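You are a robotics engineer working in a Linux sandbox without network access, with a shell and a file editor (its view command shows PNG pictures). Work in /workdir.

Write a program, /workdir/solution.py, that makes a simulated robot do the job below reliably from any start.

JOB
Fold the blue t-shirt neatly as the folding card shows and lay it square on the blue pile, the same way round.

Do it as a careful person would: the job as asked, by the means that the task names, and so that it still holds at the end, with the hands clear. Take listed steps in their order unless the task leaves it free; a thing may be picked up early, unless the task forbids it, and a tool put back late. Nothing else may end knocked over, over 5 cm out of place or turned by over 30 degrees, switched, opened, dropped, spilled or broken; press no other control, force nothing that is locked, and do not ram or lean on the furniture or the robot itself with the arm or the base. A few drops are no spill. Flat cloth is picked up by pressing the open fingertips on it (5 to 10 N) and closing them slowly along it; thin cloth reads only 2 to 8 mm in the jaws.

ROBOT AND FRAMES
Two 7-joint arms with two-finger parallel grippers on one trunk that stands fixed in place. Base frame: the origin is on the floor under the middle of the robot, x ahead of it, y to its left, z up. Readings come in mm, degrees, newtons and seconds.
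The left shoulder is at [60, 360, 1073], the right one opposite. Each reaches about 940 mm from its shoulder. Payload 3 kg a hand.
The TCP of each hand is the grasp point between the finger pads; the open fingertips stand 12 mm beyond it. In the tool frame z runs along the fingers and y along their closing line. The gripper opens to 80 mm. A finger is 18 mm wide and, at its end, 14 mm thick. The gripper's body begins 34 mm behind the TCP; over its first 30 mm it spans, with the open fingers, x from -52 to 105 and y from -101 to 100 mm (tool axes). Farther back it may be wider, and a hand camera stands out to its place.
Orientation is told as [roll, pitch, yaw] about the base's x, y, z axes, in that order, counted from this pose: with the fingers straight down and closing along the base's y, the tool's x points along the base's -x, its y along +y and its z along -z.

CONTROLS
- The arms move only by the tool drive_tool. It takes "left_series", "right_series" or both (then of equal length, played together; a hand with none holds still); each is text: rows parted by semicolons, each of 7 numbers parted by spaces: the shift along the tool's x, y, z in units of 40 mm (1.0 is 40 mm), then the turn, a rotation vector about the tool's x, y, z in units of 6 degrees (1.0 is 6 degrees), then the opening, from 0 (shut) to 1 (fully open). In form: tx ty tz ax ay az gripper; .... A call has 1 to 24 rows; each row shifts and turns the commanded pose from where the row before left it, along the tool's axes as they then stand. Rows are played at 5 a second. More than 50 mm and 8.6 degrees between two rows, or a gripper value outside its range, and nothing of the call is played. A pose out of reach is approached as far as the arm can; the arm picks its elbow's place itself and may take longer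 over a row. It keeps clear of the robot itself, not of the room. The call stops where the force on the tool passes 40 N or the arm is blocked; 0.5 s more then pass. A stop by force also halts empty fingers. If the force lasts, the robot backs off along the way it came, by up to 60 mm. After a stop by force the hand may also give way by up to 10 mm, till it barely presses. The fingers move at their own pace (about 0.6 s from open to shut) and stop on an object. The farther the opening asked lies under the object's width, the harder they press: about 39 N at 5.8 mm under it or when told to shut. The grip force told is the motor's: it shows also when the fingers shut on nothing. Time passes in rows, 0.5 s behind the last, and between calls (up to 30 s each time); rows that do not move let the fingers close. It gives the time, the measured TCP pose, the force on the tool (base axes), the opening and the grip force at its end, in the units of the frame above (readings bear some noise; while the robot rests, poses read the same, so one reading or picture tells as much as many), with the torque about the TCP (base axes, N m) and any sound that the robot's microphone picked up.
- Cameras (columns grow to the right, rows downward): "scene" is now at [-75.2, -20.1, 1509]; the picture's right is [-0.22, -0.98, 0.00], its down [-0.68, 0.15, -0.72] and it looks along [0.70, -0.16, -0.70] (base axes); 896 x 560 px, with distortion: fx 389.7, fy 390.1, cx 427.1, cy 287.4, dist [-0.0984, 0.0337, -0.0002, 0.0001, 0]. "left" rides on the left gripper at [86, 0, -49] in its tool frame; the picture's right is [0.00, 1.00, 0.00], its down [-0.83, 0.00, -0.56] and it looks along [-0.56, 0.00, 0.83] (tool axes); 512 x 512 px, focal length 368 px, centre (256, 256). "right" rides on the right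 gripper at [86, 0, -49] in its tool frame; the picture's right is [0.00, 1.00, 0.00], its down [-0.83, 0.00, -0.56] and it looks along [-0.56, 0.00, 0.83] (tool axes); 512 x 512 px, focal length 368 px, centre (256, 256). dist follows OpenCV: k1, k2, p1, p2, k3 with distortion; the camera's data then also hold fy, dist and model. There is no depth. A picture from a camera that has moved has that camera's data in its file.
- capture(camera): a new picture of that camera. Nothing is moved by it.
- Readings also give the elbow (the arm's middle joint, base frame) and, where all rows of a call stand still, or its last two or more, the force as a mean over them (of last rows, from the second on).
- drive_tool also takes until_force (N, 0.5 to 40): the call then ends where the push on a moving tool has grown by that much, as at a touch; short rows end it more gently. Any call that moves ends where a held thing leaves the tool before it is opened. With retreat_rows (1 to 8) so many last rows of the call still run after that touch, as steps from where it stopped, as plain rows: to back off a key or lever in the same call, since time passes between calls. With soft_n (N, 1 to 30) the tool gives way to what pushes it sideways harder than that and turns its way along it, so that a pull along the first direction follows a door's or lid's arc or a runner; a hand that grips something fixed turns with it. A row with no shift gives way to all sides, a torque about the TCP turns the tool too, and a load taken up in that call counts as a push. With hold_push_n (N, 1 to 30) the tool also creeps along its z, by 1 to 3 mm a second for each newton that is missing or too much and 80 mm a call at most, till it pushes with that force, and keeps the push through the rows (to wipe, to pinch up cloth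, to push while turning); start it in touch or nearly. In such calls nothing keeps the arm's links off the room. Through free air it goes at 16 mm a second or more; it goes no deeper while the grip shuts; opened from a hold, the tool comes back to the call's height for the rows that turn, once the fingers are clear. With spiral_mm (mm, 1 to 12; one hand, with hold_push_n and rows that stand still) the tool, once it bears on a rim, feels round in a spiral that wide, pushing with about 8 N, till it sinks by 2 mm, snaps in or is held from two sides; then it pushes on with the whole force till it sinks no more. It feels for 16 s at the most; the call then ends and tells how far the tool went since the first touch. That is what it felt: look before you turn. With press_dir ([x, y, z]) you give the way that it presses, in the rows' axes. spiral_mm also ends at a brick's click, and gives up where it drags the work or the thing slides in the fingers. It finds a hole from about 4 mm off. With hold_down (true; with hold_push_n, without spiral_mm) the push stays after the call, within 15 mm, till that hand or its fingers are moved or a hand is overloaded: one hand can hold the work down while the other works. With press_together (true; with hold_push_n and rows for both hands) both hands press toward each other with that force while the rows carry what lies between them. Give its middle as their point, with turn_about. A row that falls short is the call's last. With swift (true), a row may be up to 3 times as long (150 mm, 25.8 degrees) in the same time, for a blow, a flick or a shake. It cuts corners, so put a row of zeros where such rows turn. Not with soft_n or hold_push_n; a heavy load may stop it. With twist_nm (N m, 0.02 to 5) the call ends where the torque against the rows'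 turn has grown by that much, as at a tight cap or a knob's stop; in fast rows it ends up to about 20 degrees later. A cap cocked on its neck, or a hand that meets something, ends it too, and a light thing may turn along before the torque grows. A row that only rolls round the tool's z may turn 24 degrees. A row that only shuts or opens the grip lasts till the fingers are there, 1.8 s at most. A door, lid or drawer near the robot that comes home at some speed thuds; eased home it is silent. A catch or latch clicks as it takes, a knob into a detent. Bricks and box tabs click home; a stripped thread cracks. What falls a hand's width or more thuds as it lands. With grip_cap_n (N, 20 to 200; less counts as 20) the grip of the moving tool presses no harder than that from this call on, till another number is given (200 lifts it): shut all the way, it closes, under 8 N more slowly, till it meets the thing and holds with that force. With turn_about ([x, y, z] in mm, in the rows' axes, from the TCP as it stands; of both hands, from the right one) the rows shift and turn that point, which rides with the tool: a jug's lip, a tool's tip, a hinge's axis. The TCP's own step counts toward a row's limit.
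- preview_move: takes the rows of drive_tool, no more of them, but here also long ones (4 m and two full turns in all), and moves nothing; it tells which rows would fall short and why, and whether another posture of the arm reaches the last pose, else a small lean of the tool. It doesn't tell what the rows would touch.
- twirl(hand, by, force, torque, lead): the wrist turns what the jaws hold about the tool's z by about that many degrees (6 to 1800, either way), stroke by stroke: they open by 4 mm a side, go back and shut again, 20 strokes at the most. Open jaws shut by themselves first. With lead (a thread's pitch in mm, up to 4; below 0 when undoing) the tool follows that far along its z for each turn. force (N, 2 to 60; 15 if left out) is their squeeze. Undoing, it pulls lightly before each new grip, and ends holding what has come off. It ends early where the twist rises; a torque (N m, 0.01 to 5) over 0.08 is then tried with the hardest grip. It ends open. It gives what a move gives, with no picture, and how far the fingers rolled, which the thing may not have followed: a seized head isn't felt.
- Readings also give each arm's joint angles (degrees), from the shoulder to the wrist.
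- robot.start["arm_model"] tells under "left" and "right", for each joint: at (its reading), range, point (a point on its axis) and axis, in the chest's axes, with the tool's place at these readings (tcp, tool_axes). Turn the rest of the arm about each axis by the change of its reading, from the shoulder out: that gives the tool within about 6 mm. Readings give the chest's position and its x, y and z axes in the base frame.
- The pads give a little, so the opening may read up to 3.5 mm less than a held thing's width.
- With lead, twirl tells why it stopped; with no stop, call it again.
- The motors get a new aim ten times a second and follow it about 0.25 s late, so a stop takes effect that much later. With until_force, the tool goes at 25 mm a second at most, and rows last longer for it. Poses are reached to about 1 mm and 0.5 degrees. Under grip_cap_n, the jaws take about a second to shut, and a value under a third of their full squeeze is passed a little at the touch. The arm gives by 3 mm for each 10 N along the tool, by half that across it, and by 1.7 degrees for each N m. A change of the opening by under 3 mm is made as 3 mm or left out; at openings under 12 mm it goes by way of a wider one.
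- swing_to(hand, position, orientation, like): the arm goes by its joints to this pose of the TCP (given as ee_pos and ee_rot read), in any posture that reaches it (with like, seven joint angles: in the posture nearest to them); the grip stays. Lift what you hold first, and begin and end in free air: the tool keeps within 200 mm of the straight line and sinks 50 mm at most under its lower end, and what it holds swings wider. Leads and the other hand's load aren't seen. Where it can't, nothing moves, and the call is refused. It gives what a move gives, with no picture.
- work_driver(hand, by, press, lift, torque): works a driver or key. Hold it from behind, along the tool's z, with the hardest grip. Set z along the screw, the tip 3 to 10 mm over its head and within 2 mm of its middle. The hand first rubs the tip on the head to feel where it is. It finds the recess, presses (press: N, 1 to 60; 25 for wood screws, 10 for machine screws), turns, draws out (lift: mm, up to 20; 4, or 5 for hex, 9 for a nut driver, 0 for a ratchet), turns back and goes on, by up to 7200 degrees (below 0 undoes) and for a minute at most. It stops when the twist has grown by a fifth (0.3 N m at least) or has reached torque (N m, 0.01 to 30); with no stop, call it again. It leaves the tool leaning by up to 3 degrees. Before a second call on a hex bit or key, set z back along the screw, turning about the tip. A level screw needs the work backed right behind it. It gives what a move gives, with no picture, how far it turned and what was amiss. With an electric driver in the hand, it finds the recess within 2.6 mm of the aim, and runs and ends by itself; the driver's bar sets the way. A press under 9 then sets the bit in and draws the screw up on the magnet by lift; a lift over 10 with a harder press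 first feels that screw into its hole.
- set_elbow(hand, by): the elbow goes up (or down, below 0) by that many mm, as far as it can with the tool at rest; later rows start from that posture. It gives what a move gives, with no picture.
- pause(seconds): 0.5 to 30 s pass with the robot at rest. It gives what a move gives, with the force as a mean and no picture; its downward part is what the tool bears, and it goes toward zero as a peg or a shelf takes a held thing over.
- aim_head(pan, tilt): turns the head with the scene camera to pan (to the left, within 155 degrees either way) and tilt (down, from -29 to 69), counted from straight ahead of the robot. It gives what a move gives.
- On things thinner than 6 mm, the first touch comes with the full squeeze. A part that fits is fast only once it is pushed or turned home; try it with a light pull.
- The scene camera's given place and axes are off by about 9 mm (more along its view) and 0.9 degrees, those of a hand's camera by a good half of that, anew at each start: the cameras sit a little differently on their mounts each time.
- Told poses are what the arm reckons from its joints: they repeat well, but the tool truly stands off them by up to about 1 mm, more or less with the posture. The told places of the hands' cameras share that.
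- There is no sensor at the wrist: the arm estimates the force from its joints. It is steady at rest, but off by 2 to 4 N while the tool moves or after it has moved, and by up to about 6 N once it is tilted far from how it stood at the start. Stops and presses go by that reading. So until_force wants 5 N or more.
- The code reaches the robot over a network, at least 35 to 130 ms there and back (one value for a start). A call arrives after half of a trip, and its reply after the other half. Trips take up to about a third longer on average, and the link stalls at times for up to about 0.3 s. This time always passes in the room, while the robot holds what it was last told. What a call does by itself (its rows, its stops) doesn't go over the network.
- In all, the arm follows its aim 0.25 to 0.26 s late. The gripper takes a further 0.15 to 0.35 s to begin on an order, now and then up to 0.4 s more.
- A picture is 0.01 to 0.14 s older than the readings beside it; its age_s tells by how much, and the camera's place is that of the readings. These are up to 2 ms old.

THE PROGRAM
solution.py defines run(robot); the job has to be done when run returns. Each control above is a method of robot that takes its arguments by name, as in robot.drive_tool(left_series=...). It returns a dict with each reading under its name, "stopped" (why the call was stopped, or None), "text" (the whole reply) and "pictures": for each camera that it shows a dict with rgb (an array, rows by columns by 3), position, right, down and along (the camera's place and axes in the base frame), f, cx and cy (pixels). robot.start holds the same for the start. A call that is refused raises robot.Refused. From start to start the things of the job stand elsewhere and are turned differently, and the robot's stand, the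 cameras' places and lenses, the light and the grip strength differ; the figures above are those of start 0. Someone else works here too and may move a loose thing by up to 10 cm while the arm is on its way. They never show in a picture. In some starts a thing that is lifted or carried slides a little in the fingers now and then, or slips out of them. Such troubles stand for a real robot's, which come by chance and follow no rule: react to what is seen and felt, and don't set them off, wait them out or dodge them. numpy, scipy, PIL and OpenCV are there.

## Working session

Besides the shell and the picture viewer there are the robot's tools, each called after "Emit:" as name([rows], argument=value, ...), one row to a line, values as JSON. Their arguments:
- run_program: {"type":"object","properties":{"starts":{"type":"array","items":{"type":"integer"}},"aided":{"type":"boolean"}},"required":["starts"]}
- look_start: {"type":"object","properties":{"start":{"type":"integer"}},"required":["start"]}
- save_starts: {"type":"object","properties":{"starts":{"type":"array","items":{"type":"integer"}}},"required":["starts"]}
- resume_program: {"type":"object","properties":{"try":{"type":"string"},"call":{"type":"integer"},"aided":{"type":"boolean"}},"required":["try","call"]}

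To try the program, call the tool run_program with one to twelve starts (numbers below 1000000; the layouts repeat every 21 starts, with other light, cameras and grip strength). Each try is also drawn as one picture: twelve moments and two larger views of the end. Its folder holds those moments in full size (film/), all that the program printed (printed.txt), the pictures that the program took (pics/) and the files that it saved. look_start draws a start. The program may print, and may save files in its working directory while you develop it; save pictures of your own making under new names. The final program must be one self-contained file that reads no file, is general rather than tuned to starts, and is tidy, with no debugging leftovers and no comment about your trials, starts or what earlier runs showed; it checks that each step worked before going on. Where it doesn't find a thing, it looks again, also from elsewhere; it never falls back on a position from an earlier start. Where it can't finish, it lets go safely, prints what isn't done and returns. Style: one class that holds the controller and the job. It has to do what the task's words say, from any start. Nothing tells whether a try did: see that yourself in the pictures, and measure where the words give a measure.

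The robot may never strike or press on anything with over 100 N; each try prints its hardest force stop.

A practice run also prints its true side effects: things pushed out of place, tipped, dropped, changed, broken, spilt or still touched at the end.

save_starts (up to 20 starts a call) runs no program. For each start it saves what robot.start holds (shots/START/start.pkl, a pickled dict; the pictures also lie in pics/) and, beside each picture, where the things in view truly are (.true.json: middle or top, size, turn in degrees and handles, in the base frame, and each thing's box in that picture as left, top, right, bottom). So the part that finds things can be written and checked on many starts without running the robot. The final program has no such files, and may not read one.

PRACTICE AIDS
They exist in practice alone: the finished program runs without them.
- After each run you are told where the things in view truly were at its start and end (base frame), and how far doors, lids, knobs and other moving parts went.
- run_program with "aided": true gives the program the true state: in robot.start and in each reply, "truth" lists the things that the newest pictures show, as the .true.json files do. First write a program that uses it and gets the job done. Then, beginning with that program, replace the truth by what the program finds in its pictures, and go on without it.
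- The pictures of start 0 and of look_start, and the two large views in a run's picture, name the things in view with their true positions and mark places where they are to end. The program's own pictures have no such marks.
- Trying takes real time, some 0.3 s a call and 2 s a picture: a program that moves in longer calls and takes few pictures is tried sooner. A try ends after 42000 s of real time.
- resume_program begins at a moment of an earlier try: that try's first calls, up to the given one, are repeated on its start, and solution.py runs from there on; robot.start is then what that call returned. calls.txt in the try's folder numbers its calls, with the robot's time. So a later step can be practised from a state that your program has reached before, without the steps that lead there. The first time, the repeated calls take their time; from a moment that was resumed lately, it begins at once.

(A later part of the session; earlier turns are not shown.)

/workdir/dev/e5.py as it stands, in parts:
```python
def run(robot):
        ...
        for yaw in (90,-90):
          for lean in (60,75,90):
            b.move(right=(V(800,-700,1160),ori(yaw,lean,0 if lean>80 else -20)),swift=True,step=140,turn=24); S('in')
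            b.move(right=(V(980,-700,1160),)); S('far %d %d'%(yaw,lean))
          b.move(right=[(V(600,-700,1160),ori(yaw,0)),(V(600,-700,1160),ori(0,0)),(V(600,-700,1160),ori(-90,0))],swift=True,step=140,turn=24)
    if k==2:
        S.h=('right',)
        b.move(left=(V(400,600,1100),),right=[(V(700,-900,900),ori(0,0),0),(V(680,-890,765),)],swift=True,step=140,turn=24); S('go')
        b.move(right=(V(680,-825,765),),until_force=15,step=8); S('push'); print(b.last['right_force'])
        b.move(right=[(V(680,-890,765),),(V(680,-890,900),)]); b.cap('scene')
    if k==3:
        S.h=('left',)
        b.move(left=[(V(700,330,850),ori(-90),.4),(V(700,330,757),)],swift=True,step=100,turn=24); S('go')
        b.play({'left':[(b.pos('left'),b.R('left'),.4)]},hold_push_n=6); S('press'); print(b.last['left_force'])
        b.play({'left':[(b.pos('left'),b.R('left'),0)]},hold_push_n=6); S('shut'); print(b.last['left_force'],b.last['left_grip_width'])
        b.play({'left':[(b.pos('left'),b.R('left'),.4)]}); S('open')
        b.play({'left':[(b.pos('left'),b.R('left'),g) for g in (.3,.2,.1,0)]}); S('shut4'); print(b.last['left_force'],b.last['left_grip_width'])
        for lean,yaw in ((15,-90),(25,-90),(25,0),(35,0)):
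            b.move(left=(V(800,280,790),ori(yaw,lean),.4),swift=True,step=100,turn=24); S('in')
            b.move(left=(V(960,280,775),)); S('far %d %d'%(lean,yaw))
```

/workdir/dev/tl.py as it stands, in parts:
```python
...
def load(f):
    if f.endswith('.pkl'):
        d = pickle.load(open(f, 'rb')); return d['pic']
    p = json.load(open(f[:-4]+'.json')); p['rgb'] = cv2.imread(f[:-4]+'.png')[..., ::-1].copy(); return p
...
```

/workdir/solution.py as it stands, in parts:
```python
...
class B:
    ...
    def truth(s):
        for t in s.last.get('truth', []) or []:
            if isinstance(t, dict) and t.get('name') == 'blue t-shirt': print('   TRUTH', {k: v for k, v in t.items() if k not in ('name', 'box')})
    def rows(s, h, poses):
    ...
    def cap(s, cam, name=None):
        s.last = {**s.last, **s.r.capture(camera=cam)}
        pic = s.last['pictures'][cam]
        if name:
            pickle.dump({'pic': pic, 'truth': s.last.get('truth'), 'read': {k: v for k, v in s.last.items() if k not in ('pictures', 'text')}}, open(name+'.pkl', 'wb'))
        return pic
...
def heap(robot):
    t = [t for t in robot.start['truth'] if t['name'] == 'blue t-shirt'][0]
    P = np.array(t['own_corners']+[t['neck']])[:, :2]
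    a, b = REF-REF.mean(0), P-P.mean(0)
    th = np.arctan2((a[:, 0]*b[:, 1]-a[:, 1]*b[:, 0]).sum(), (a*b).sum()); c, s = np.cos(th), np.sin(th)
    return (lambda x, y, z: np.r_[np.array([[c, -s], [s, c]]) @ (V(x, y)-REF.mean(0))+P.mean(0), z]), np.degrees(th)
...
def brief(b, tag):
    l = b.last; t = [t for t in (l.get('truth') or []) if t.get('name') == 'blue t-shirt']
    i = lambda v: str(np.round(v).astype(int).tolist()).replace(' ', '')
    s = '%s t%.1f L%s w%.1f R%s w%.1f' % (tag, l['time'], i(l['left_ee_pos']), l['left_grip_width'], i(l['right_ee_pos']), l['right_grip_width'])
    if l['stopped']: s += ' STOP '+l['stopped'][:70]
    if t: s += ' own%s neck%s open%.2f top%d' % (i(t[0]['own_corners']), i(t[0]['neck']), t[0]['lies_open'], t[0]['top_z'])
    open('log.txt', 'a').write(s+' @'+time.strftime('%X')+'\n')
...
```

View /workdir/pics/a.jpg

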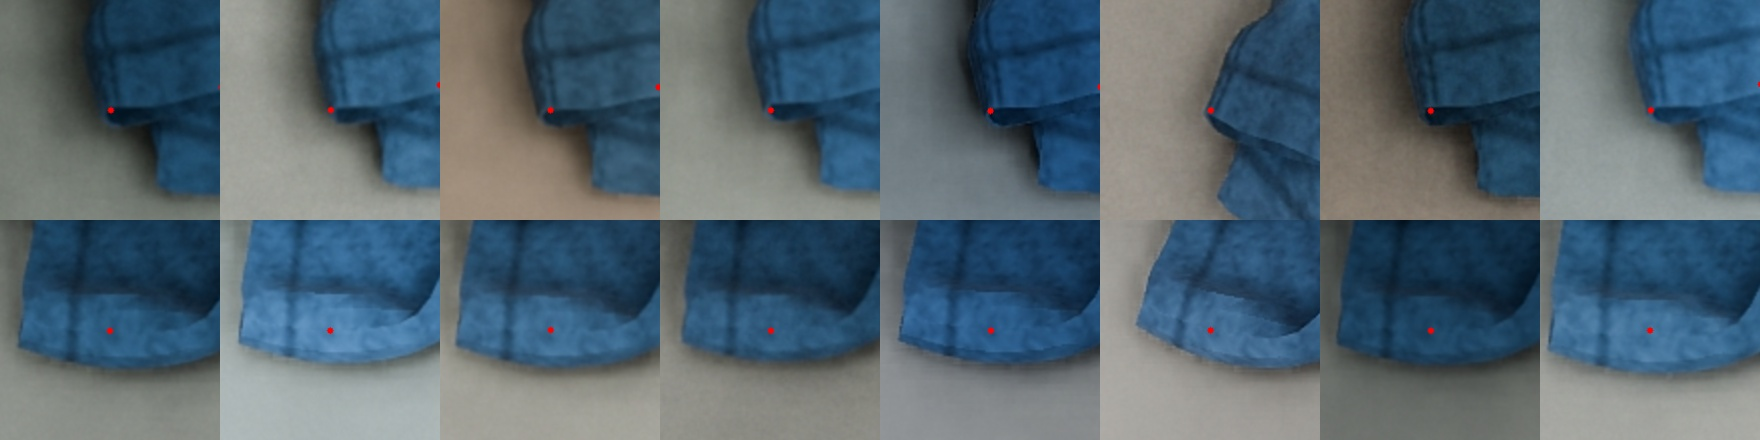

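```bash
cd /workdir
cat > dev/sol.py <<'EOF'
"""Fold the blue t-shirt as the card shows and lay it on the blue pile.

Base frame, millimetres and degrees. The shirt is worked on lying along the
table's front edge, hem to the left and collar to the right, because only a
strip of the table is within reach.
"""
import cv2
import numpy as np
from scipy.optimize import least_squares
from scipy.spatial.transform import Rotation

HANDS = ("left", "right")
SIDE = {"left": 1, "right": -1}
UP = np.array([0.0, 0.0, 1.0])
FINGERTIP = 12.0
CAMERA_IN_TOOL = np.array([86.0, 0.0, -49.0])
CAMERA_AXIS = np.array([-0.5617, 0.0, 0.8274])
SHOULDER = np.array([60.0, 360.0, 1073.0])
WRIST_BACK, WRIST_ASIDE, WRIST_REACH = 207.0, 88.0, 708.0


class ShirtFolder:
    class Failed(Exception):
        """A step did not work out."""

    def __init__(self, robot):
        self.robot = robot
        self.state = dict(robot.start)
        self.aim = {h: self.measured(h) for h in HANDS}
        self.opening = {h: 1.0 for h in HANDS}
        self.mount = {h: np.zeros(6) for h in HANDS}
        self.table = 740.0
        self.p = {}

    def note(self, tag):
        pass

    # ------------------------------------------------------------ geometry

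    @staticmethod
    def heading(azimuth):
        a = np.radians(azimuth)
        return np.array([np.cos(a), np.sin(a), 0.0])

    @staticmethod
    def azimuth(v):
        return float(np.degrees(np.arctan2(v[1], v[0])))

    def attitude(self, yaw, lean=0.0, toward=0.0):
        """Fingers down, turned by yaw, then leant toward an azimuth."""
        tilt = Rotation.from_rotvec(lean * self.heading(toward - 90), degrees=True)
        return (tilt * Rotation.from_euler("z", yaw, degrees=True)).as_matrix() @ np.diag([-1.0, 1, -1])

    def at(self, xy, height):
        return np.array([xy[0], xy[1], self.table + height])

    @staticmethod
    def overreach(hand, position, axes):
        """By how much the wrist would be too far from the shoulder."""
        arm = position - WRIST_BACK * axes[:, 2] - SHOULDER * [1, SIDE[hand], 1]
        along = arm @ axes[:, 2]
        aside = np.sqrt(arm @ arm - along ** 2) - WRIST_ASIDE
        return np.hypot(along, aside) - WRIST_REACH

    def pose(self, hand, position, yaw, least=0.0, toward=None, most=80.0, spare=0.0):
        """A pose that leans no more than its reach calls for."""
        position = np.asarray(position, float)
        if toward is None:
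            toward = self.azimuth(position - SHOULDER * [1, SIDE[hand], 1])
        for lean in np.arange(least, most + 1, 1.0):
            axes = self.attitude(yaw, lean, toward)
            if self.overreach(hand, position, axes) <= -spare:
                break
        return position, axes

    # -------------------------------------------------------------- motion

    def measured(self, hand):
        turn = Rotation.from_euler("xyz", self.state[hand + "_ee_rot"], degrees=True)
        return np.array(self.state[hand + "_ee_pos"], float), turn.as_matrix() @ np.diag([-1.0, 1, -1])

    def width(self, hand):
        return self.state[hand + "_grip_width"]

    def play(self, rows, **options):
        """Drive through rows of (position, axes, opening); tell whether all were reached."""
        count = len(next(iter(rows.values())))
        for first in range(0, count, 24):
            series = {}
            for hand, poses in rows.items():
                position, axes = self.aim[hand]
                text = []
                for to, to_axes, opening in poses[first:first + 24]:
                    shift = axes.T @ (to - position) / 40
                    turn = Rotation.from_matrix(axes.T @ to_axes).as_rotvec(degrees=True) / 6
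                    text.append(" ".join(f"{v:.4f}" for v in (*shift, *turn, opening)))
                    position, axes = to, to_axes
                series[hand + "_series"] = "; ".join(text)
                self.aim[hand], self.opening[hand] = (position, axes), opening
            self.state.update(self.robot.drive_tool(**series, **options))
            reached = not self.state["stopped"]
            for hand in rows:
                position, axes = self.measured(hand)
                off = np.linalg.norm(position - self.aim[hand][0])
                twist = np.degrees(Rotation.from_matrix(axes.T @ self.aim[hand][1]).magnitude())
                if off > 6 or twist > 2.5 or self.state["stopped"] or "hold_push_n" in options:
                    self.aim[hand] = position, axes
                reached &= off < 12 and twist < 6
            if not reached:
                return False
        return True

    def move(self, step=120.0, turn=22.0, **ways):
        """Take the hands together through waypoints (position, axes[, opening]); None keeps a value."""
        options = {k: ways.pop(k) for k in list(ways) if k not in HANDS}
        ways = {h: w if isinstance(w, list) else [w] for h, w in ways.items()}
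        now = {h: (*self.aim[h], self.opening[h]) for h in ways}
        rows = {h: [] for h in ways}
        for i in range(max(map(len, ways.values()))):
            goal, spin, count = {}, {}, 1
            for h, way in ways.items():
                point = (*way[min(i, len(way) - 1)], None, None)
                goal[h] = [old if new is None else new for old, new in zip(now[h], point)]
                goal[h][0] = np.asarray(goal[h][0], float)
                spin[h] = Rotation.from_matrix(now[h][1].T @ goal[h][1]).as_rotvec(degrees=True)
                need = max(np.linalg.norm(goal[h][0] - now[h][0]) / step, np.linalg.norm(spin[h]) / turn)
                count = max(count, int(np.ceil(need)))
            for h in ways:
                for t in np.arange(1, count + 1) / count:
                    axes = now[h][1] @ Rotation.from_rotvec(spin[h] * t, degrees=True).as_matrix()
                    rows[h].append((now[h][0] + (goal[h][0] - now[h][0]) * t, axes, goal[h][2]))
            now = goal
        if step > 49 or turn > 8.5:
            options["swift"] = True
        return self.play(rows, **options)

    def pinch(self, grips, thickness, opening):
        """Press the open fingertips on the cloth at the given poses and close them along it."""
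        self.move(**{h: [(p + 45 * UP, axes, opening), (p + (thickness - 2) * UP,)]
                     for h, (p, axes) in grips.items()})
        self.note("over")
        self.play({h: [(*self.aim[h], opening)] * 2 for h in grips}, hold_push_n=6)
        self.note("pressed")
        steps = self.p.get("close", (0.0,))
        self.play({h: [(*self.aim[h], opening * s) for s in steps] for h in grips}, hold_push_n=6)
        self.note("pinched")

    def let_go(self, outward, sweep=40.0):
        """Open and stroke the edge that stood in the jaws flat, outward, then rise."""
        self.move(step=45, turn=8, **{h: (None, None, 0.3) for h in outward})
        self.move(step=25, turn=8, **{h: [(self.aim[h][0] + sweep * d,), (self.aim[h][0] + (sweep + 10) * d + 22 * UP,)]
                                      for h, d in outward.items()})
        self.move(**{h: (self.aim[h][0] + 90 * UP, None, 1.0) for h in outward})

    # -------------------------------------------------------------- vision

    @staticmethod
    def shifted(picture, mount):
        """The picture with its camera moved and turned in its own axes."""
        axes = np.array([picture["right"], picture["down"], picture["along"]], float)
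        right, down, along = Rotation.from_rotvec(mount[3:], degrees=True).as_matrix() @ axes
        return {**picture, "position": picture["position"] + mount[:3] @ axes,
                "right": right, "down": down, "along": along}

    @staticmethod
    def project(picture, points):
        d = np.asarray(points, float) - picture["position"]
        depth = np.maximum(d @ picture["along"], 1e-3)
        x = np.clip(d @ picture["right"] / depth, -2, 2)
        y = np.clip(d @ picture["down"] / depth, -2, 2)
        k1, k2, p1, p2, k3 = picture.get("dist", np.zeros(5))
        r2 = x * x + y * y
        radial = 1 + r2 * (k1 + r2 * (k2 + r2 * k3))
        u = x * radial + 2 * p1 * x * y + p2 * (r2 + 2 * x * x)
        v = y * radial + 2 * p2 * x * y + p1 * (r2 + 2 * y * y)
        return np.stack([picture["cx"] + picture["f"] * u,
                         picture["cy"] + picture.get("fy", picture["f"]) * v], -1).astype(np.float32)

    def look(self, camera):
        """A new picture, with its mount corrected and the part that fingers hide marked."""
        picture = self.robot.capture(camera=camera)["pictures"][camera]
        picture = self.shifted(picture, self.mount.get(camera, np.zeros(6)))
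        free = np.ones(picture["rgb"].shape[:2], np.uint8)
        if camera in HANDS:
            position, axes = self.measured(camera)
            gap = self.width(camera) / 2
            for sign in (1, -1):
                box = [(x, sign * y, z) for x in (-14, 13) for y in (gap - 5, gap + 30) for z in (-30, 14)]
                corners = self.project(picture, position + np.array(box) @ axes.T)
                cv2.fillConvexPoly(free, cv2.convexHull(corners.astype(np.int32)), 0)
        picture["free"] = free
        return picture

    def camera_pose(self, target, distance, axes):
        """The tool pose whose camera looks at the target from that distance."""
        return target - axes @ (distance * CAMERA_AXIS + CAMERA_IN_TOOL), axes

    @staticmethod
    def blueness(rgb):
        colour = cv2.GaussianBlur(rgb.astype(np.float32), (0, 0), 0.8)
        return (colour[..., 2] - colour[..., 0]) / (colour[..., 2] + colour[..., 0] + 25)

    def blue(self, picture):
        """Above 0 where the picture shows blue cloth, whatever the colour cast."""
        tone = self.blueness(picture["rgb"])
        light = picture["rgb"].sum(2, dtype=np.float32)
        ground = np.percentile(tone[light > np.percentile(light, 70)], 15)
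        rich = tone[(tone > ground + 0.15) & (light > 100)]
        return tone - ground - (0.45 * (np.median(rich) - ground) if len(rich) > 300 else 0.2)

    @staticmethod
    def grid(centre, half, cell=1.0):
        """Points of a level plane; rows run along x, columns along y."""
        x = centre[0] + np.arange(-half[0], half[0], cell)
        y = centre[1] + np.arange(-half[1], half[1], cell)
        return np.stack([*np.meshgrid(x, y, indexing="ij"), np.full((len(x), len(y)), centre[2])], -1)

    def outlines(self, pictures, centre, half, cell=1.0, least=15000):
        """Outlines of the blue things in a level plane, each spot judged from the steepest view."""
        plane = self.grid(centre, half, cell)
        best = np.zeros(plane.shape[:2], np.float32)
        mask = np.zeros(plane.shape[:2], np.uint8)
        for picture in pictures:
            pixels = self.project(picture, plane)
            ray = picture["position"] - plane
            steep = ray[..., 2] / np.linalg.norm(ray, axis=-1)
            steep *= cv2.remap(picture["free"], pixels, None, cv2.INTER_NEAREST)
            shown = cv2.remap(self.blue(picture), pixels, None, cv2.INTER_LINEAR, borderMode=cv2.BORDER_REPLICATE) > 0
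            mask = np.where(steep > best, shown, mask).astype(np.uint8)
            best = np.maximum(best, steep)
        mask = cv2.morphologyEx(mask, cv2.MORPH_OPEN, np.ones((3, 3), np.uint8))
        found = cv2.findContours(mask, cv2.RETR_EXTERNAL, cv2.CHAIN_APPROX_NONE)[0]
        found = sorted(found, key=cv2.contourArea, reverse=True)
        return [plane[c[:, 0, 1], c[:, 0, 0], :2] for c in found if cv2.contourArea(c) * cell ** 2 > least]

    @staticmethod
    def area(outline):
        return cv2.contourArea(outline.astype(np.float32))

    @staticmethod
    def middle(outline):
        m = cv2.moments(outline.astype(np.float32))
        return np.array([m["m10"], m["m01"]]) / m["m00"]

    def farthest(self, outline, azimuth):
        reach = outline @ self.heading(azimuth)[:2]
        return outline[reach > reach.max() - 1.5].mean(0)

    def box(self, outline, near):
        """The smallest rectangle round an outline: middle, azimuth (close to near), length, width."""
        turn = cv2.minAreaRect(outline.astype(np.float32))[2]
        turn = near + (turn - near + 45) % 90 - 45
        frame = np.array([self.heading(turn)[:2], self.heading(turn + 90)[:2]])
        local = outline @ frame.T
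        return (local.max(0) + local.min(0)) / 2 @ frame, turn, *np.ptp(local, axis=0)

    def track(self, pictures, centre):
        """Pixels of the same bits of cloth in all pictures, NaN where one is not seen."""
        half, patch, search = 170, 14, 34
        plane = self.grid(centre, (half, half))
        maps = [self.project(p, plane) for p in pictures]
        views = []
        for picture, pixels in zip(pictures, maps):
            grey = cv2.remap(np.log(picture["rgb"].sum(2, dtype=np.float32) + 30), pixels, None, cv2.INTER_LINEAR)
            grey = cv2.GaussianBlur(grey, (0, 0), 0.9)
            grey -= cv2.GaussianBlur(grey, (0, 0), 4)
            views.append(grey / np.sqrt(cv2.GaussianBlur(grey * grey, (0, 0), 5) + 1e-5))
        cloth = cv2.remap(self.blue(pictures[0]), maps[0], None, cv2.INTER_LINEAR) > 0
        edge = patch + search
        tracks = []
        for i in range(edge, 2 * half - edge, 8):
            for j in range(edge, 2 * half - edge, 8):
                if not cloth[i - 8:i + 9, j - 8:j + 9].all():
                    continue
                sample = views[0][i - patch:i + patch + 1, j - patch:j + patch + 1]
                seen = [maps[0][i, j]]
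                for view, pixels in zip(views[1:], maps[1:]):
                    spot = self.match(view[i - edge:i + edge + 1, j - edge:j + edge + 1], sample)
                    if spot is None:
                        seen.append((np.nan, np.nan))
                    else:
                        (a, b), (da, db) = np.divmod(spot + (i - search, j - search), 1)
                        cell = pixels[int(a):int(a) + 2, int(b):int(b) + 2]
                        seen.append(np.einsum("a,b,abk->k", (1 - da, da), (1 - db, db), cell))
                tracks.append(seen)
        tracks = np.array(tracks, float).reshape(-1, len(pictures), 2)
        return tracks[np.isfinite(tracks[..., 0]).sum(1) >= min(3, len(pictures))]

    @staticmethod
    def match(area, sample):
        """Where the sample lies in the area, if that is beyond doubt."""
        s = cv2.matchTemplate(area, sample, cv2.TM_CCOEFF_NORMED)
        a, b = np.unravel_index(s.argmax(), s.shape)
        if not (0 < a < len(s) - 1 and 0 < b < len(s) - 1) or s[a, b] < 0.45:
            return None
        best = s[a, b]
        da = (s[a + 1, b] - s[a - 1, b]) / (2 * (2 * best - s[a + 1, b] - s[a - 1, b]) + 1e-9)
        db = (s[a, b + 1] - s[a, b - 1]) / (2 * (2 * best - s[a, b + 1] - s[a, b - 1]) + 1e-9)
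        s[max(a - 3, 0):a + 4, max(b - 3, 0):b + 4] = 0
        return np.array([a + da, b + db]) if s.max() < 0.8 * best else None

    @staticmethod
    def triangulate(pictures, tracks):
        """The points that the tracks show, and by how many pixels each sight misses its point."""
        seen = np.isfinite(tracks[..., 0])
        origins = np.array([p["position"] for p in pictures])
        rays = np.stack([np.c_[(np.nan_to_num(tracks[:, k]) - (p["cx"], p["cy"])) / p["f"], np.ones(len(tracks))]
                         @ np.array([p["right"], p["down"], p["along"]]) for k, p in enumerate(pictures)], 1)
        rays /= np.linalg.norm(rays, axis=2, keepdims=True)
        across = (np.eye(3) - rays[..., :, None] * rays[..., None, :]) * seen[..., None, None]
        points = np.linalg.solve(across.sum(1), np.einsum("nkij,kj->ni", across, origins)[..., None])[..., 0]
        sight = points[:, None] - origins
        miss = np.einsum("nkij,nkj->nki", across, sight) / np.linalg.norm(sight, axis=2, keepdims=True)
        return points, miss[seen] * pictures[0]["f"]

    def fit_mount(self, pictures, centre):
        """The shift of a hand camera on its mount that makes its pictures agree."""
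        tracks = self.track(pictures, centre)
        if len(tracks) < 20:
            return None

        def misses(mount):
            miss = self.triangulate([self.shifted(p, mount) for p in pictures], tracks)[1]
            soft = miss / (1 + (miss ** 2).sum(1, keepdims=True)) ** 0.4
            return np.r_[soft.ravel() / 0.7, mount / (5, 5, 5, 0.5, 0.5, 0.5)]

        return least_squares(misses, np.zeros(6)).x

    # ------------------------------------------------------ getting ready

    def park(self):
        self.move(**{h: ((400, 620 * SIDE[h], 1100), self.attitude(0), 1.0) for h in HANDS})

    def survey(self):
        """Find the shirt and the pile roughly, from the head."""
        self.park()
        things = self.outlines([self.look("scene")], self.at((750, -200), 20), (400, 950), 3.0, 25000)
        if len(things) < 2:
            raise self.Failed("the shirt and the pile were not both found")
        pile = max(things, key=lambda o: self.area(o) / np.prod(self.box(o, 0)[2:]))
        self.pile = self.box(pile, 0)
        self.heap = next(o for o in things if o is not pile)

    def calibrate(self):
        """Look at the shirt from several sides to learn how the hand cameras sit."""
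        middle = self.middle(self.heap)
        spots = {h: self.at(middle + (-25, 170 * SIDE[h] + 20), 25) for h in HANDS}
        pictures = {h: [] for h in HANDS}
        views = ((0, -22, 270, (0, 0)), (-60, 0, 250, (0, 0)), (0, 10, 330, (0, 0)),
                 (0, -10, 220, (-50, 0)), (70, 0, 270, (-20, 0)))
        for yaw, lean, distance, aside in views:
            self.move(**{h: [self.camera_pose(spots[h] + (*aside, 0), distance, self.attitude(yaw, lean)), ()]
                         for h in HANDS})
            for h in HANDS:
                pictures[h].append(self.look(h))
        for h in HANDS:
            mount = self.fit_mount(pictures[h], spots[h])
            if mount is None:
                raise self.Failed("the hand cameras could not be calibrated")
            self.mount[h] = mount

    def find_front_edge(self):
        """The table's front edge: the strongest straight step from dark to light near the robot."""
        y = self.middle(self.heap)[1]
        near = self.heap[:, 0].min()
        spots = {h: self.at((near, y + 190 * SIDE[h]), 0) for h in HANDS}
        self.move(**{h: [self.camera_pose(spots[h], 380, self.attitude(0, -30)), ()] for h in HANDS})
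        self.heap_pictures = [self.look(h) for h in HANDS]
        points = []
        for picture, spot in zip(self.heap_pictures, spots.values()):
            plane = self.grid(spot - (90, 0, 0), (130, 150))
            pixels = self.project(picture, plane)
            light = cv2.remap(np.log(picture["rgb"].sum(2, dtype=np.float32) + 30), pixels, None, cv2.INTER_LINEAR)
            cloth = cv2.remap(self.blue(picture), pixels, None, cv2.INTER_LINEAR) > 0
            light = cv2.GaussianBlur(light, (9, 3), 0)
            rise = (light[6:] - light[:-6]) * (cv2.dilate(cloth.astype(np.uint8), np.ones((13, 5)))[3:-3] == 0)
            points += [plane[3 + rise[:, j].argmax(), j, :2] for j in range(0, rise.shape[1], 5)]
        x, y = np.transpose(points)
        line = least_squares(lambda k: k[0] + k[1] * y - x, (np.median(x), 0), loss="cauchy")
        self.edge = line.x[0] + abs(line.x[1]) * 300

    def feel_table(self):
        spot = (self.edge + 90, self.heap[:, 1].max() + 150)
        self.move(left=[(self.at(spot, 160), self.attitude(0)), (self.at(spot, 40),)])
        self.move(left=(self.at(spot, -15),), step=5, turn=8, until_force=6)
        if not self.state["stopped"]:
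            raise self.Failed("the table top was not felt")
        self.table = self.measured("left")[0][2] - FINGERTIP
        self.move(left=(self.at(spot, 160),))

    def find_pile(self):
        """Look straight down on the pile and measure its top."""
        axes = self.attitude(90, 22, -90)
        pictures = []
        for aside in (-70, 0):
            eye = self.at(self.pile[0] + (aside - 15, 0), 450)
            self.move(right=[(eye - axes @ CAMERA_IN_TOOL, axes, 1.0), ()])
            pictures.insert(0, self.look("right"))
        centre = self.at(self.pile[0], 40)
        tracks = self.track(pictures, centre)
        self.pile_top = centre[2] = np.median(self.triangulate(pictures, tracks)[0][:, 2]) if len(tracks) > 3 else centre[2]
        things = self.outlines(pictures[:1], centre, (270, 220), least=50000)
        if not things:
            raise self.Failed("the pile was not found")
        self.pile = self.box(things[0], 0)

    def view_shirt(self, height, y=(170, -230)):
        """The shirt's outline at that height over the table, from both hand cameras."""
        axes = self.attitude(0, -8)
        self.move(**{h: [(self.at((self.edge + 30, v), 440) - axes @ CAMERA_IN_TOOL, axes, 1.0), ()]
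                     for h, v in zip(HANDS, y)})
        self.pictures = [self.look(h) for h in HANDS]
        right = self.pile[0][1] + self.pile[3] / 2 + 25
        centre = self.at((self.edge + 220, (right + 480) / 2), height)
        things = self.outlines(self.pictures, centre, (320, (480 - right) / 2))
        if not things:
            raise self.Failed("the shirt was not found")
        return things[0]

    # ------------------------------------------------------------- the job

    def level_grip(self, hand, xy, yaw, toward):
        """Fingertips on the table at xy, leant about their closing line as far as the reach needs."""
        axes = self.pose(hand, self.at(xy, 50), yaw, toward=toward, most=20)[1]
        fingers = axes[:, 2]
        return self.at(xy, 9 * np.hypot(*fingers[:2])) - FINGERTIP * fingers, axes

    def take_side(self):
        """Pinch the hem corner and the cuff that belong to one side of the shirt."""
        middle = self.middle(self.heap)
        rough = self.farthest(self.heap, 45), self.farthest(self.heap[self.heap[:, 1] < middle[1] + 60], 160)
        poses = (self.camera_pose(self.at(rough[0] - (25, 10), 10), 230, self.attitude(-70, 12, 70)),
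                 self.camera_pose(self.at(rough[1] + (10, -10), 10), 230, self.attitude(0, -25)))
        self.move(**{h: [pose, ()] for h, pose in zip(HANDS, poses)})
        near = [self.outlines([self.look(h)], self.at(xy, z), (60, 60), least=500)
                for h, xy, z in zip(HANDS, rough, (15, 8))]
        if not all(near):
            raise self.Failed("the hem corner and the cuff were not found")
        turn = self.azimuth(self.farthest(self.heap, 130) - self.farthest(self.heap, -90)) - 100
        turn = float(np.clip(turn, -10, 10))
        corner = self.farthest(near[0][0], 40)
        cuff = self.farthest(near[1][0], 135)
        self.found = corner, cuff, turn
        across, inward, back, opening = self.p.get("hem", (30, 3, 20, 0.38))
        hem_xy = corner - (inward * self.heading(turn) + back * self.heading(turn + 90))[:2]
        cuff_xy = cuff + (15 * self.heading(turn) - 12 * self.heading(turn + 90))[:2]
        self.pinch({"left": self.level_grip("left", hem_xy, turn + across - 90, turn + across - 90),
                    "right": self.level_grip("right", cuff_xy, turn, turn)}, 10, opening)

    def side_pose(self, x, height, lean, y=0.0, x_right=None, rise=None):
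        """Both hands on the shirt's side: the hem corner at that place, the cuff beside it."""
        span = self.p.get("span", 525)
        rise = self.p.get("rise", 110) if rise is None else rise
        left = self.at((x, self.hem_y + y), height)
        right = self.at((x if x_right is None else x_right, self.hem_y + y - span), height + rise)
        return {"left": self.pose("left", left, -90, lean, 0, spare=10), "right": self.pose("right", right, 90, lean, 0, spare=10)}

    def follow(self, poses, **options):
        return self.move(**{h: [pose[h] for pose in poses] for h in poses[0]}, **options)

    def spread(self):
        """Lift the shirt by its side and lay it face down, from the far side toward the robot."""
        self.hem_y = 250.0
        self.centre_x = max(self.edge - self.p.get("over", 15), 520) + 140
        slide = self.p.get("slide", 0)
        first = {h: (self.aim[h][0] + 90 * UP,) for h in HANDS}
        high = 738 - self.p.get("rise", 110)
        half = {"left": self.pose("left", self.at((700, 190), 330), -80, 15), "right": self.pose("right", self.at((640, -250), 400), 50, 15)}
        self.follow([first, half, self.side_pose(620, high + 15, 45, -slide)], step=80)
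        self.note("hanging")
        tuck, far = self.p.get("tuck", (75, 215))
        x = self.centre_x
        self.follow([self.side_pose(x + far - 150, high - tuck + 25, 45, -slide), self.side_pose(x + far - 40, high - tuck, 45, -slide),
                     self.side_pose(x + far, high - tuck - 50, 45, -slide)], step=70)
        self.note("tucked")
        self.follow([self.side_pose(x + far - 40, high - tuck - 130, 40, -slide),
                     self.side_pose(x + 40, 230, 30, -slide * 0.7, x + 10, 105),
                     self.side_pose(x - 110, 90, 20, -slide * 0.3, x - 220, 60),
                     self.side_pose(x - 205, 30, 10, 0, x - 350, 5)], step=70)
        self.note("spread")

    def fold_near_side(self):
        x = self.centre_x - 140
        span = self.p.get("span", 525)
        way = {h: [] for h in HANDS}
        for angle in (50, 95, 140, 180):
            c, s = np.cos(np.radians(angle)), np.sin(np.radians(angle))
            way["left"].append((self.at((x - 70 * c, self.hem_y), 24 + 45 * s), self.attitude(-90 + self.p.get("hem", (30,))[0] * angle / 180)))
            way["right"].append((self.at((x - 192 * c, self.hem_y - span), 26 + 125 * s), self.attitude(90 + 35 * angle / 180)))
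        self.move(step=70, **way)
        self.note("near folded")
        self.let_go({"left": self.heading(self.p.get("hem", (30,))[0]), "right": self.heading(35)})

    def side_line(self, outline, azimuth, margin=60):
        """x at y = 0 and slope of the strip's near (180) or far (0) side."""
        sign = np.cos(np.radians(azimuth))
        y = np.arange(outline[:, 1].min() + margin, outline[:, 1].max() - 20, 10.0)
        x = np.array([sign * (sign * outline[abs(outline[:, 1] - v) < 3, 0]).max() for v in y])
        return least_squares(lambda k: k[0] + k[1] * y - x, (np.median(x), 0), loss="soft_l1", f_scale=3).x

    def fold_far_side(self):
        outline = self.view_shirt(6)
        self.note("viewed")
        near = self.side_line(outline, 180)
        corner = self.farthest(outline, 45)
        limit = self.p.get("limit", 905)
        far = outline[outline[:, 1] < outline[:, 1].min() + 220, 0].max()
        grips, ends = {}, {}
        for h, x in (("left", min(corner[0] - 18, limit - 5)), ("right", min(far - 35, limit))):
            y = SIDE[h] * ((SIDE[h] * outline[abs(outline[:, 0] - x) < 6, 1]).max() - 12)
            grips[h] = self.level_grip(h, (x, y), 0, 0)
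            ends[h] = near[0] + near[1] * y + self.p.get("width", 280), x, y
        self.found = near, corner, far, ends
        self.pinch(grips, 10, 0.5)
        way = {h: [] for h in HANDS}
        for angle in (25, 60, 100, 140, 180):
            c, s = np.cos(np.radians(angle)), np.sin(np.radians(angle))
            for h, (line, x, y) in ends.items():
                radius = x - line - 12 * angle / 180
                point = self.at((line + radius * c, y), 24 + 0.8 * radius * s)
                way[h].append(self.pose(h, point, -SIDE[h] * angle * self.p.get("flip", 1.0)))
        self.move(step=70, **way)
        self.note("far folded")
        self.let_go({h: self.heading(SIDE[h] * (270 - 180 * self.p.get("flip", 1.0))) for h in HANDS}, 30)

    def fold_hem(self):
        outline = self.view_shirt(8)
        self.note("viewed")
        near, far = self.side_line(outline, 180), self.side_line(outline, 0)
        hem, collar = outline[:, 1].max(), outline[:, 1].min()
        xs = {"right": max(near[0] + near[1] * hem + 35, self.edge + 15), "left": far[0] + far[1] * hem - 35}
        ys = {h: outline[abs(outline[:, 0] - x) < 6, 1].max() - 16 for h, x in xs.items()}
        self.found = near, far, hem, collar, xs, ys
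        self.pinch({h: self.level_grip(h, (xs[h], ys[h]), 0, 0) for h in HANDS}, 12, 0.62)
        start = {h: self.aim[h][0] for h in HANDS}
        top = self.p.get("lift", 330)
        self.follow([{h: self.pose(h, start[h] + (0, 0, z), 0, spare=5) for h in HANDS} for z in (60, 200, top)], step=70)
        self.note("hem up")
        end = self.p.get("end", -110)
        middle = np.mean(list(ys.values()))
        path = ((0.35, 0.8 * top), (0.7, 0.45 * top), (0.93, 70), (1.0, 32))
        self.follow([{h: self.pose(h, self.at((xs[h], middle + (end - middle) * t), z), 0, toward=-50 if h == "left" else None)
                      for h in HANDS} for t, z in path], step=70)
        self.note("hem folded")
        self.let_go({h: self.heading(-90) for h in HANDS})

    def turn_onto_pile(self):
        outline = self.view_shirt(14, (150, -190))
        self.note("viewed")
        middle, turn, length, width = self.box(outline, -90)
        self.found = middle, turn, length, width
        self.move(left=((450, 600, 1100), self.attitude(0)), right=(None,))
        inside, opening = self.p.get("last", (24, 0.85))
        xy = middle - (length / 2 - inside) * self.heading(turn)[:2]
        self.pinch({"right": self.level_grip("right", xy, turn + 90, turn + 90)}, 16, opening)
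        along = self.heading(turn)
        self.move(step=70, right=[self.pose("right", self.at(xy, z) + s * along, turn + 90, spare=5)
                                  for s, z in ((10, 70), (70, 190), (180, 320), (300, 440))])
        self.note("lifted")
        centre, turn, pile_length = self.pile[:3]
        along = self.heading(turn)
        near = np.array([*centre, self.pile_top]) - pile_length / 2 * along
        self.move(step=70, right=[self.pose("right", near + 130 * along + (0, 300, 410), turn - 50, 25, spare=5),
                                  self.pose("right", near + 230 * along + 400 * UP, turn - 90, 55, turn)])
        self.note("carried")
        way = []
        for s, z in ((335, 385), (325, 335), (250, 255), (150, 160), (60, 70), (15, 28)):
            lean = 30 + 35 * z / 385
            while self.overreach("right", near + s * along + z * UP, self.attitude(turn - 90, lean, turn)) > 6:
                s -= 2
            way.append((near + s * along + z * UP, self.attitude(turn - 90, lean, turn)))
        self.move(step=49, right=way[:2])
        self.note("touched down")
        self.move(step=49, right=way[2:])
        self.note("laid")
        self.move(step=45, turn=8, right=(None, None, 0.6))
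        position, axes = self.aim["right"]
        self.move(step=45, turn=8, right=[(position - 45 * axes[:, 2] - 15 * along,), (position - 50 * along + 130 * UP,)])

    def job(self):
        self.survey()
        self.calibrate()
        self.find_front_edge()
        self.feel_table()
        self.find_pile()
        self.take_side()
        self.spread()
        self.fold_near_side()
        self.fold_far_side()
        self.fold_hem()
        self.turn_onto_pile()
EOF
cat > dev/hook.py <<'EOF'


import os, time, pickle, traceback
RUN = os.getcwd()
START = int(RUN.split('start')[-1].split('_')[0]) if 'start' in RUN else 0
class Spy:
    def __init__(s, robot): s.r = robot; s.start = robot.start; s.Refused = robot.Refused; s.n = 0; s.truth = robot.start.get('truth')
    def __getattr__(s, name):
        def f(**kw):
            out = getattr(s.r, name)(**kw); s.n += 1
            if out.get('truth'): s.truth = out['truth']
            return out
        return f
class Dev(ShirtFolder):
    shots = ('hanging', 'tucked', 'spread', 'near folded', 'far folded', 'hem up', 'hem folded', 'lifted', 'carried', 'touched down', 'laid')
    def log(s, text): open('log.txt', 'a').write(text+'\n')
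    def note(s, tag):
        if tag in s.shots: s.tag = tag; s.look('scene')
        if tag == 'pinched':
            for h in HANDS:
                if s.opening[h] == 0: s.tag = tag; s.look(h)
        l = s.state; t = [t for t in (s.robot.truth or []) if t.get('name') == 'blue t-shirt']
        i = lambda v: str(np.round(v).astype(int).tolist()).replace(' ', '')
        x = '%d %s t%.1f L%s w%.1f R%s w%.1f' % (s.robot.n, tag, l['time'], i(l['left_ee_pos']), l['left_grip_width'], i(l['right_ee_pos']), l['right_grip_width'])
        if tag in ('pressed', 'pinched'): x += ' F%.0f,%.0f' % (l['left_force'][2], l['right_force'][2])
        elif t and tag != 'over': x += ' own%s neck%s o%.2f top%d' % (i(t[0]['own_corners']), i(t[0]['neck']), t[0]['lies_open'], t[0]['top_z'])
        s.log(x+' @'+time.strftime('%H:%M'))
        s.save()
    def save(s):
        pickle.dump({k: v for k, v in s.__dict__.items() if k not in ('robot', 'state', 'pictures', 'heap_pictures')}, open('state%03d.pkl' % s.robot.n, 'wb'))
    def play(s, rows, **o):
        ok = super().play(rows, **o)
        if not ok and 'until_force' not in o and 'hold_push_n' not in o:
            s.log('   SHORT call %d %s %s' % (s.robot.n, {h: (np.round(r[-1][0]).tolist(), np.round(s.measured(h)[0]).tolist()) for h, r in rows.items()}, (s.state['stopped'] or s.state['text'].split('\n')[-1])[:160]))
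        return ok
    def look(s, camera):
        p = super().look(camera); os.makedirs('v', exist_ok=True)
        name = 'v/%03d_%s_%s' % (s.robot.n, getattr(s, 'tag', 'x').replace(' ', ''), camera); s.tag = getattr(s, 'stage', 'x')
        cv2.imwrite(name+'.jpg', p['rgb'][..., ::-1], [cv2.IMWRITE_JPEG_QUALITY, 96])
        pickle.dump({k: (np.packbits(v) if k == 'free' else v) for k, v in p.items() if k != 'rgb'}, open(name+'.cam', 'wb'))
        return p
    def stages(s, *names):
        try:
            for n in names:
                s.tag = s.stage = n.replace('_', ''); s.found = None; getattr(s, n)(); s.note('== '+n)
                if s.found is not None: s.log('   found '+repr(s.found).replace('array', '').replace('np.float64', '').replace('\n', ''))
        except Exception:
            s.log(traceback.format_exc()); print(traceback.format_exc()[-600:])
        finally:
            s.log('pile %s top %s edge %s table %s mount %s' % tuple(getattr(s, k, None) for k in ('pile', 'pile_top', 'edge', 'table', 'mount')))
    def restore(s, run, n):
        s.__dict__.update(pickle.load(open('/workdir/runs/%s/state%03d.pkl' % (run, n), 'rb'))); s.robot.n = n
np.set_printoptions(precision=1, suppress=True, legacy='1.25')
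EOF
cat > dev/r1.py <<'EOF'
def run(robot):
    s = Dev(Spy(robot))
    def dry():
        s.table += 100; y=(200,250,290)[START%3]
        s.move(left=((600,350,1100),s.attitude(0)),right=((600,-200,1100),s.attitude(0)))
        xs={'right':s.edge+20,'left':s.edge+230}
        g={h: s.level_grip(h,(xs[h],y-16),0,0) for h in HANDS}
        s.move(**{h: [(p + 45 * UP, axes, .6), (p + 10 * UP,)] for h, (p, axes) in g.items()}); s.note('hem up')
        start = {h: s.aim[h][0] for h in HANDS}; top=230
        s.follow([{h: s.pose(h, start[h] + (0, 0, z), 0, spare=5) for h in HANDS} for z in (60, 200, top)], step=70); s.note('hem up')
        path = ((0.35, 0.8 * top), (0.7, 0.45 * top), (0.93, 70), (1.0, 32)); end=y-400
        s.follow([{h: s.pose(h, s.at((xs[h], y + (end - y) * t), z), 0, toward=-50 if h == "left" else None) for h in HANDS} for t, z in path], step=70); s.note('hem folded')
    def nopinch(grips,*a):
        s.log(str({h:g[0] for h,g in grips.items()}))
    s.dry=dry; s.pinch=nopinch; s.save=lambda:0
    s.stages('survey','calibrate','find_front_edge','feel_table','find_pile','take_side','dry')
EOF
cat dev/sol.py dev/hook.py dev/r1.py > solution.py
```

```text
(no output)
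```

Emit:
run_program(starts=[0,3,7,10,14,20], aided=true)

```text
start 0: the program ran to its end; ended at 3 s after 2 calls; force stops 0; side effects: none; picture: runs/011_start0/film.png
truly, at the start (base frame, mm): blue t-shirt middle [755.0, -169.0, 755.0], its own corners (two of the hem, then the upper outer ends) [[814.0, 105.0, 755.0], [786.0, 92.0, 742.0], [859.0, -56.0, 771.0], [624.0, -208.0, 751.0]], the middle of its top edge [786.0, -319.0, 747.0], 32% lying open
truly, at the end (base frame, mm): blue t-shirt middle [755.0, -169.0, 755.0], its own corners (two of the hem, then the upper outer ends) [[814.0, 105.0, 755.0], [786.0, 92.0, 742.0], [859.0, -56.0, 771.0], [624.0, -208.0, 751.0]], the middle of its top edge [786.0, -319.0, 747.0], 32% lying open
                             ~~~~~~~~~~~~~^^
  File "solution.py", line 352, in calibrate
    self.move(**{h: [self.camera_pose(spots[h] + (*aside, 0), distance, self.attitude(yaw, lean)), ()]
    ~~~~~~~~~^^^^^^^^^^^^^^^^^^^^^^^^^^^^^^^^^^^^^^^^^^^^^^^^^^^^^^^^^^^^^^^^^^^^^^^^^^^^^^^^^^^^^^^^^
                 for h in HANDS})
                 ^^^^^^^^^^^^^^^^
  File "solution.py", line 131, in move
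    rows[h].append((now[h][0] + (goal[h][0] - now[h][0]) * t, axes, goal[h][2]))
                                                                    ~~~~~~~^^^
IndexError: list index out of range

start 3: the program ran to its end; ended at 2 s after 2 calls; force stops 0; side effects: none; picture: runs/011_start3/film.png
truly, at the start (base frame, mm): blue t-shirt middle [777.0, -188.0, 755.0], its own corners (two of the hem, then the upper outer ends) [[853.0, 82.0, 755.0], [824.0, 71.0, 742.0], [888.0, -82.0, 771.0], [644.0, -219.0, 751.0]], the middle of its top edge [799.0, -340.0, 747.0], 32% lying open
truly, at the end (base frame, mm): blue t-shirt middle [777.0, -188.0, 755.0], its own corners (two of the hem, then the upper outer ends) [[853.0, 82.0, 755.0], [824.0, 71.0, 742.0], [888.0, -82.0, 771.0], [644.0, -219.0, 751.0]], the middle of its top edge [799.0, -340.0, 747.0], 32% lying open
                             ~~~~~~~~~~~~~^^
  File "solution.py", line 352, in calibrate
    self.move(**{h: [self.camera_pose(spots[h] + (*aside, 0), distance, self.attitude(yaw, lean)), ()]
    ~~~~~~~~~^^^^^^^^^^^^^^^^^^^^^^^^^^^^^^^^^^^^^^^^^^^^^^^^^^^^^^^^^^^^^^^^^^^^^^^^^^^^^^^^^^^^^^^^^
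                 for h in HANDS})
                 ^^^^^^^^^^^^^^^^
  File "solution.py", line 131, in move
    rows[h].append((now[h][0] + (goal[h][0] - now[h][0]) * t, axes, goal[h][2]))
                                                                    ~~~~~~~^^^
IndexError: list index out of range

start 7: the program ran to its end; ended at 3 s after 2 calls; force stops 0; side effects: none; picture: runs/011_start7/film.png
truly, at the start (base frame, mm): blue t-shirt middle [676.0, -253.0, 755.0], its own corners (two of the hem, then the upper outer ends) [[750.0, 17.0, 755.0], [721.0, 6.0, 742.0], [786.0, -146.0, 771.0], [543.0, -285.0, 751.0]], the middle of its top edge [698.0, -404.0, 747.0], 32% lying open
truly, at the end (base frame, mm): blue t-shirt middle [676.0, -253.0, 755.0], its own corners (two of the hem, then the upper outer ends) [[750.0, 17.0, 755.0], [721.0, 6.0, 742.0], [786.0, -146.0, 771.0], [543.0, -285.0, 751.0]], the middle of its top edge [698.0, -404.0, 747.0], 32% lying open
                             ~~~~~~~~~~~~~^^
  File "solution.py", line 352, in calibrate
    self.move(**{h: [self.camera_pose(spots[h] + (*aside, 0), distance, self.attitude(yaw, lean)), ()]
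    ~~~~~~~~~^^^^^^^^^^^^^^^^^^^^^^^^^^^^^^^^^^^^^^^^^^^^^^^^^^^^^^^^^^^^^^^^^^^^^^^^^^^^^^^^^^^^^^^^^
                 for h in HANDS})
                 ^^^^^^^^^^^^^^^^
  File "solution.py", line 131, in move
    rows[h].append((now[h][0] + (goal[h][0] - now[h][0]) * t, axes, goal[h][2]))
                                                                    ~~~~~~~^^^
IndexError: list index out of range

start 10: the program ran to its end; ended at 2 s after 2 calls; force stops 0; side effects: none; picture: runs/011_start10/film.png
truly, at the start (base frame, mm): blue t-shirt middle [760.0, -206.0, 755.0], its own corners (two of the hem, then the upper outer ends) [[842.0, 62.0, 755.0], [813.0, 52.0, 742.0], [874.0, -102.0, 771.0], [626.0, -234.0, 751.0]], the middle of its top edge [778.0, -358.0, 747.0], 32% lying open; folded blue t-shirt middle [710.0, -654.0, 769.0], turned -89.0 degrees; folded blue t-shirt middle [716.0, -662.0, 749.0], turned -91.0 degrees
truly, at the end (base frame, mm): blue t-shirt middle [760.0, -206.0, 755.0], its own corners (two of the hem, then the upper outer ends) [[842.0, 62.0, 755.0], [813.0, 52.0, 742.0], [874.0, -102.0, 771.0], [626.0, -234.0, 751.0]], the middle of its top edge [778.0, -358.0, 747.0], 32% lying open
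                             ~~~~~~~~~~~~~^^
  File "solution.py", line 352, in calibrate
    self.move(**{h: [self.camera_pose(spots[h] + (*aside, 0), distance, self.attitude(yaw, lean)), ()]
    ~~~~~~~~~^^^^^^^^^^^^^^^^^^^^^^^^^^^^^^^^^^^^^^^^^^^^^^^^^^^^^^^^^^^^^^^^^^^^^^^^^^^^^^^^^^^^^^^^^
                 for h in HANDS})
                 ^^^^^^^^^^^^^^^^
  File "solution.py", line 131, in move
    rows[h].append((now[h][0] + (goal[h][0] - now[h][0]) * t, axes, goal[h][2]))
                                                                    ~~~~~~~^^^
IndexError: list index out of range

start 14: the program ran to its end; ended at 2 s after 2 calls; force stops 0; side effects: none; picture: runs/011_start14/film.png
truly, at the start (base frame, mm): blue t-shirt middle [722.0, -174.0, 755.0], its own corners (two of the hem, then the upper outer ends) [[793.0, 97.0, 755.0], [764.0, 86.0, 742.0], [831.0, -66.0, 771.0], [589.0, -208.0, 751.0]], the middle of its top edge [746.0, -325.0, 747.0], 32% lying open
truly, at the end (base frame, mm): blue t-shirt middle [722.0, -174.0, 755.0], its own corners (two of the hem, then the upper outer ends) [[793.0, 97.0, 755.0], [764.0, 86.0, 742.0], [831.0, -66.0, 771.0], [589.0, -208.0, 751.0]], the middle of its top edge [746.0, -325.0, 747.0], 32% lying open
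                             ~~~~~~~~~~~~~^^
  File "solution.py", line 352, in calibrate
    self.move(**{h: [self.camera_pose(spots[h] + (*aside, 0), distance, self.attitude(yaw, lean)), ()]
    ~~~~~~~~~^^^^^^^^^^^^^^^^^^^^^^^^^^^^^^^^^^^^^^^^^^^^^^^^^^^^^^^^^^^^^^^^^^^^^^^^^^^^^^^^^^^^^^^^^
                 for h in HANDS})
                 ^^^^^^^^^^^^^^^^
  File "solution.py", line 131, in move
    rows[h].append((now[h][0] + (goal[h][0] - now[h][0]) * t, axes, goal[h][2]))
                                                                    ~~~~~~~^^^
IndexError: list index out of range

start 20: the program ran to its end; ended at 2 s after 2 calls; force stops 0; side effects: none; picture: runs/011_start20/film.png
truly, at the start (base frame, mm): blue t-shirt middle [678.0, -240.0, 755.0], its own corners (two of the hem, then the upper outer ends) [[778.0, 22.0, 755.0], [748.0, 14.0, 742.0], [798.0, -144.0, 771.0], [543.0, -259.0, 751.0]], the middle of its top edge [686.0, -393.0, 747.0], 32% lying open
truly, at the end (base frame, mm): blue t-shirt middle [678.0, -240.0, 755.0], its own corners (two of the hem, then the upper outer ends) [[778.0, 22.0, 755.0], [748.0, 14.0, 742.0], [798.0, -144.0, 771.0], [543.0, -259.0, 751.0]], the middle of its top edge [686.0, -393.0, 747.0], 32% lying open
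                             ~~~~~~~~~~~~~^^
  File "solution.py", line 352, in calibrate
    self.move(**{h: [self.camera_pose(spots[h] + (*aside, 0), distance, self.attitude(yaw, lean)), ()]
    ~~~~~~~~~^^^^^^^^^^^^^^^^^^^^^^^^^^^^^^^^^^^^^^^^^^^^^^^^^^^^^^^^^^^^^^^^^^^^^^^^^^^^^^^^^^^^^^^^^
                 for h in HANDS})
                 ^^^^^^^^^^^^^^^^
  File "solution.py", line 131, in move
    rows[h].append((now[h][0] + (goal[h][0] - now[h][0]) * t, axes, goal[h][2]))
                                                                    ~~~~~~~^^^
IndexError: list index out of range
```

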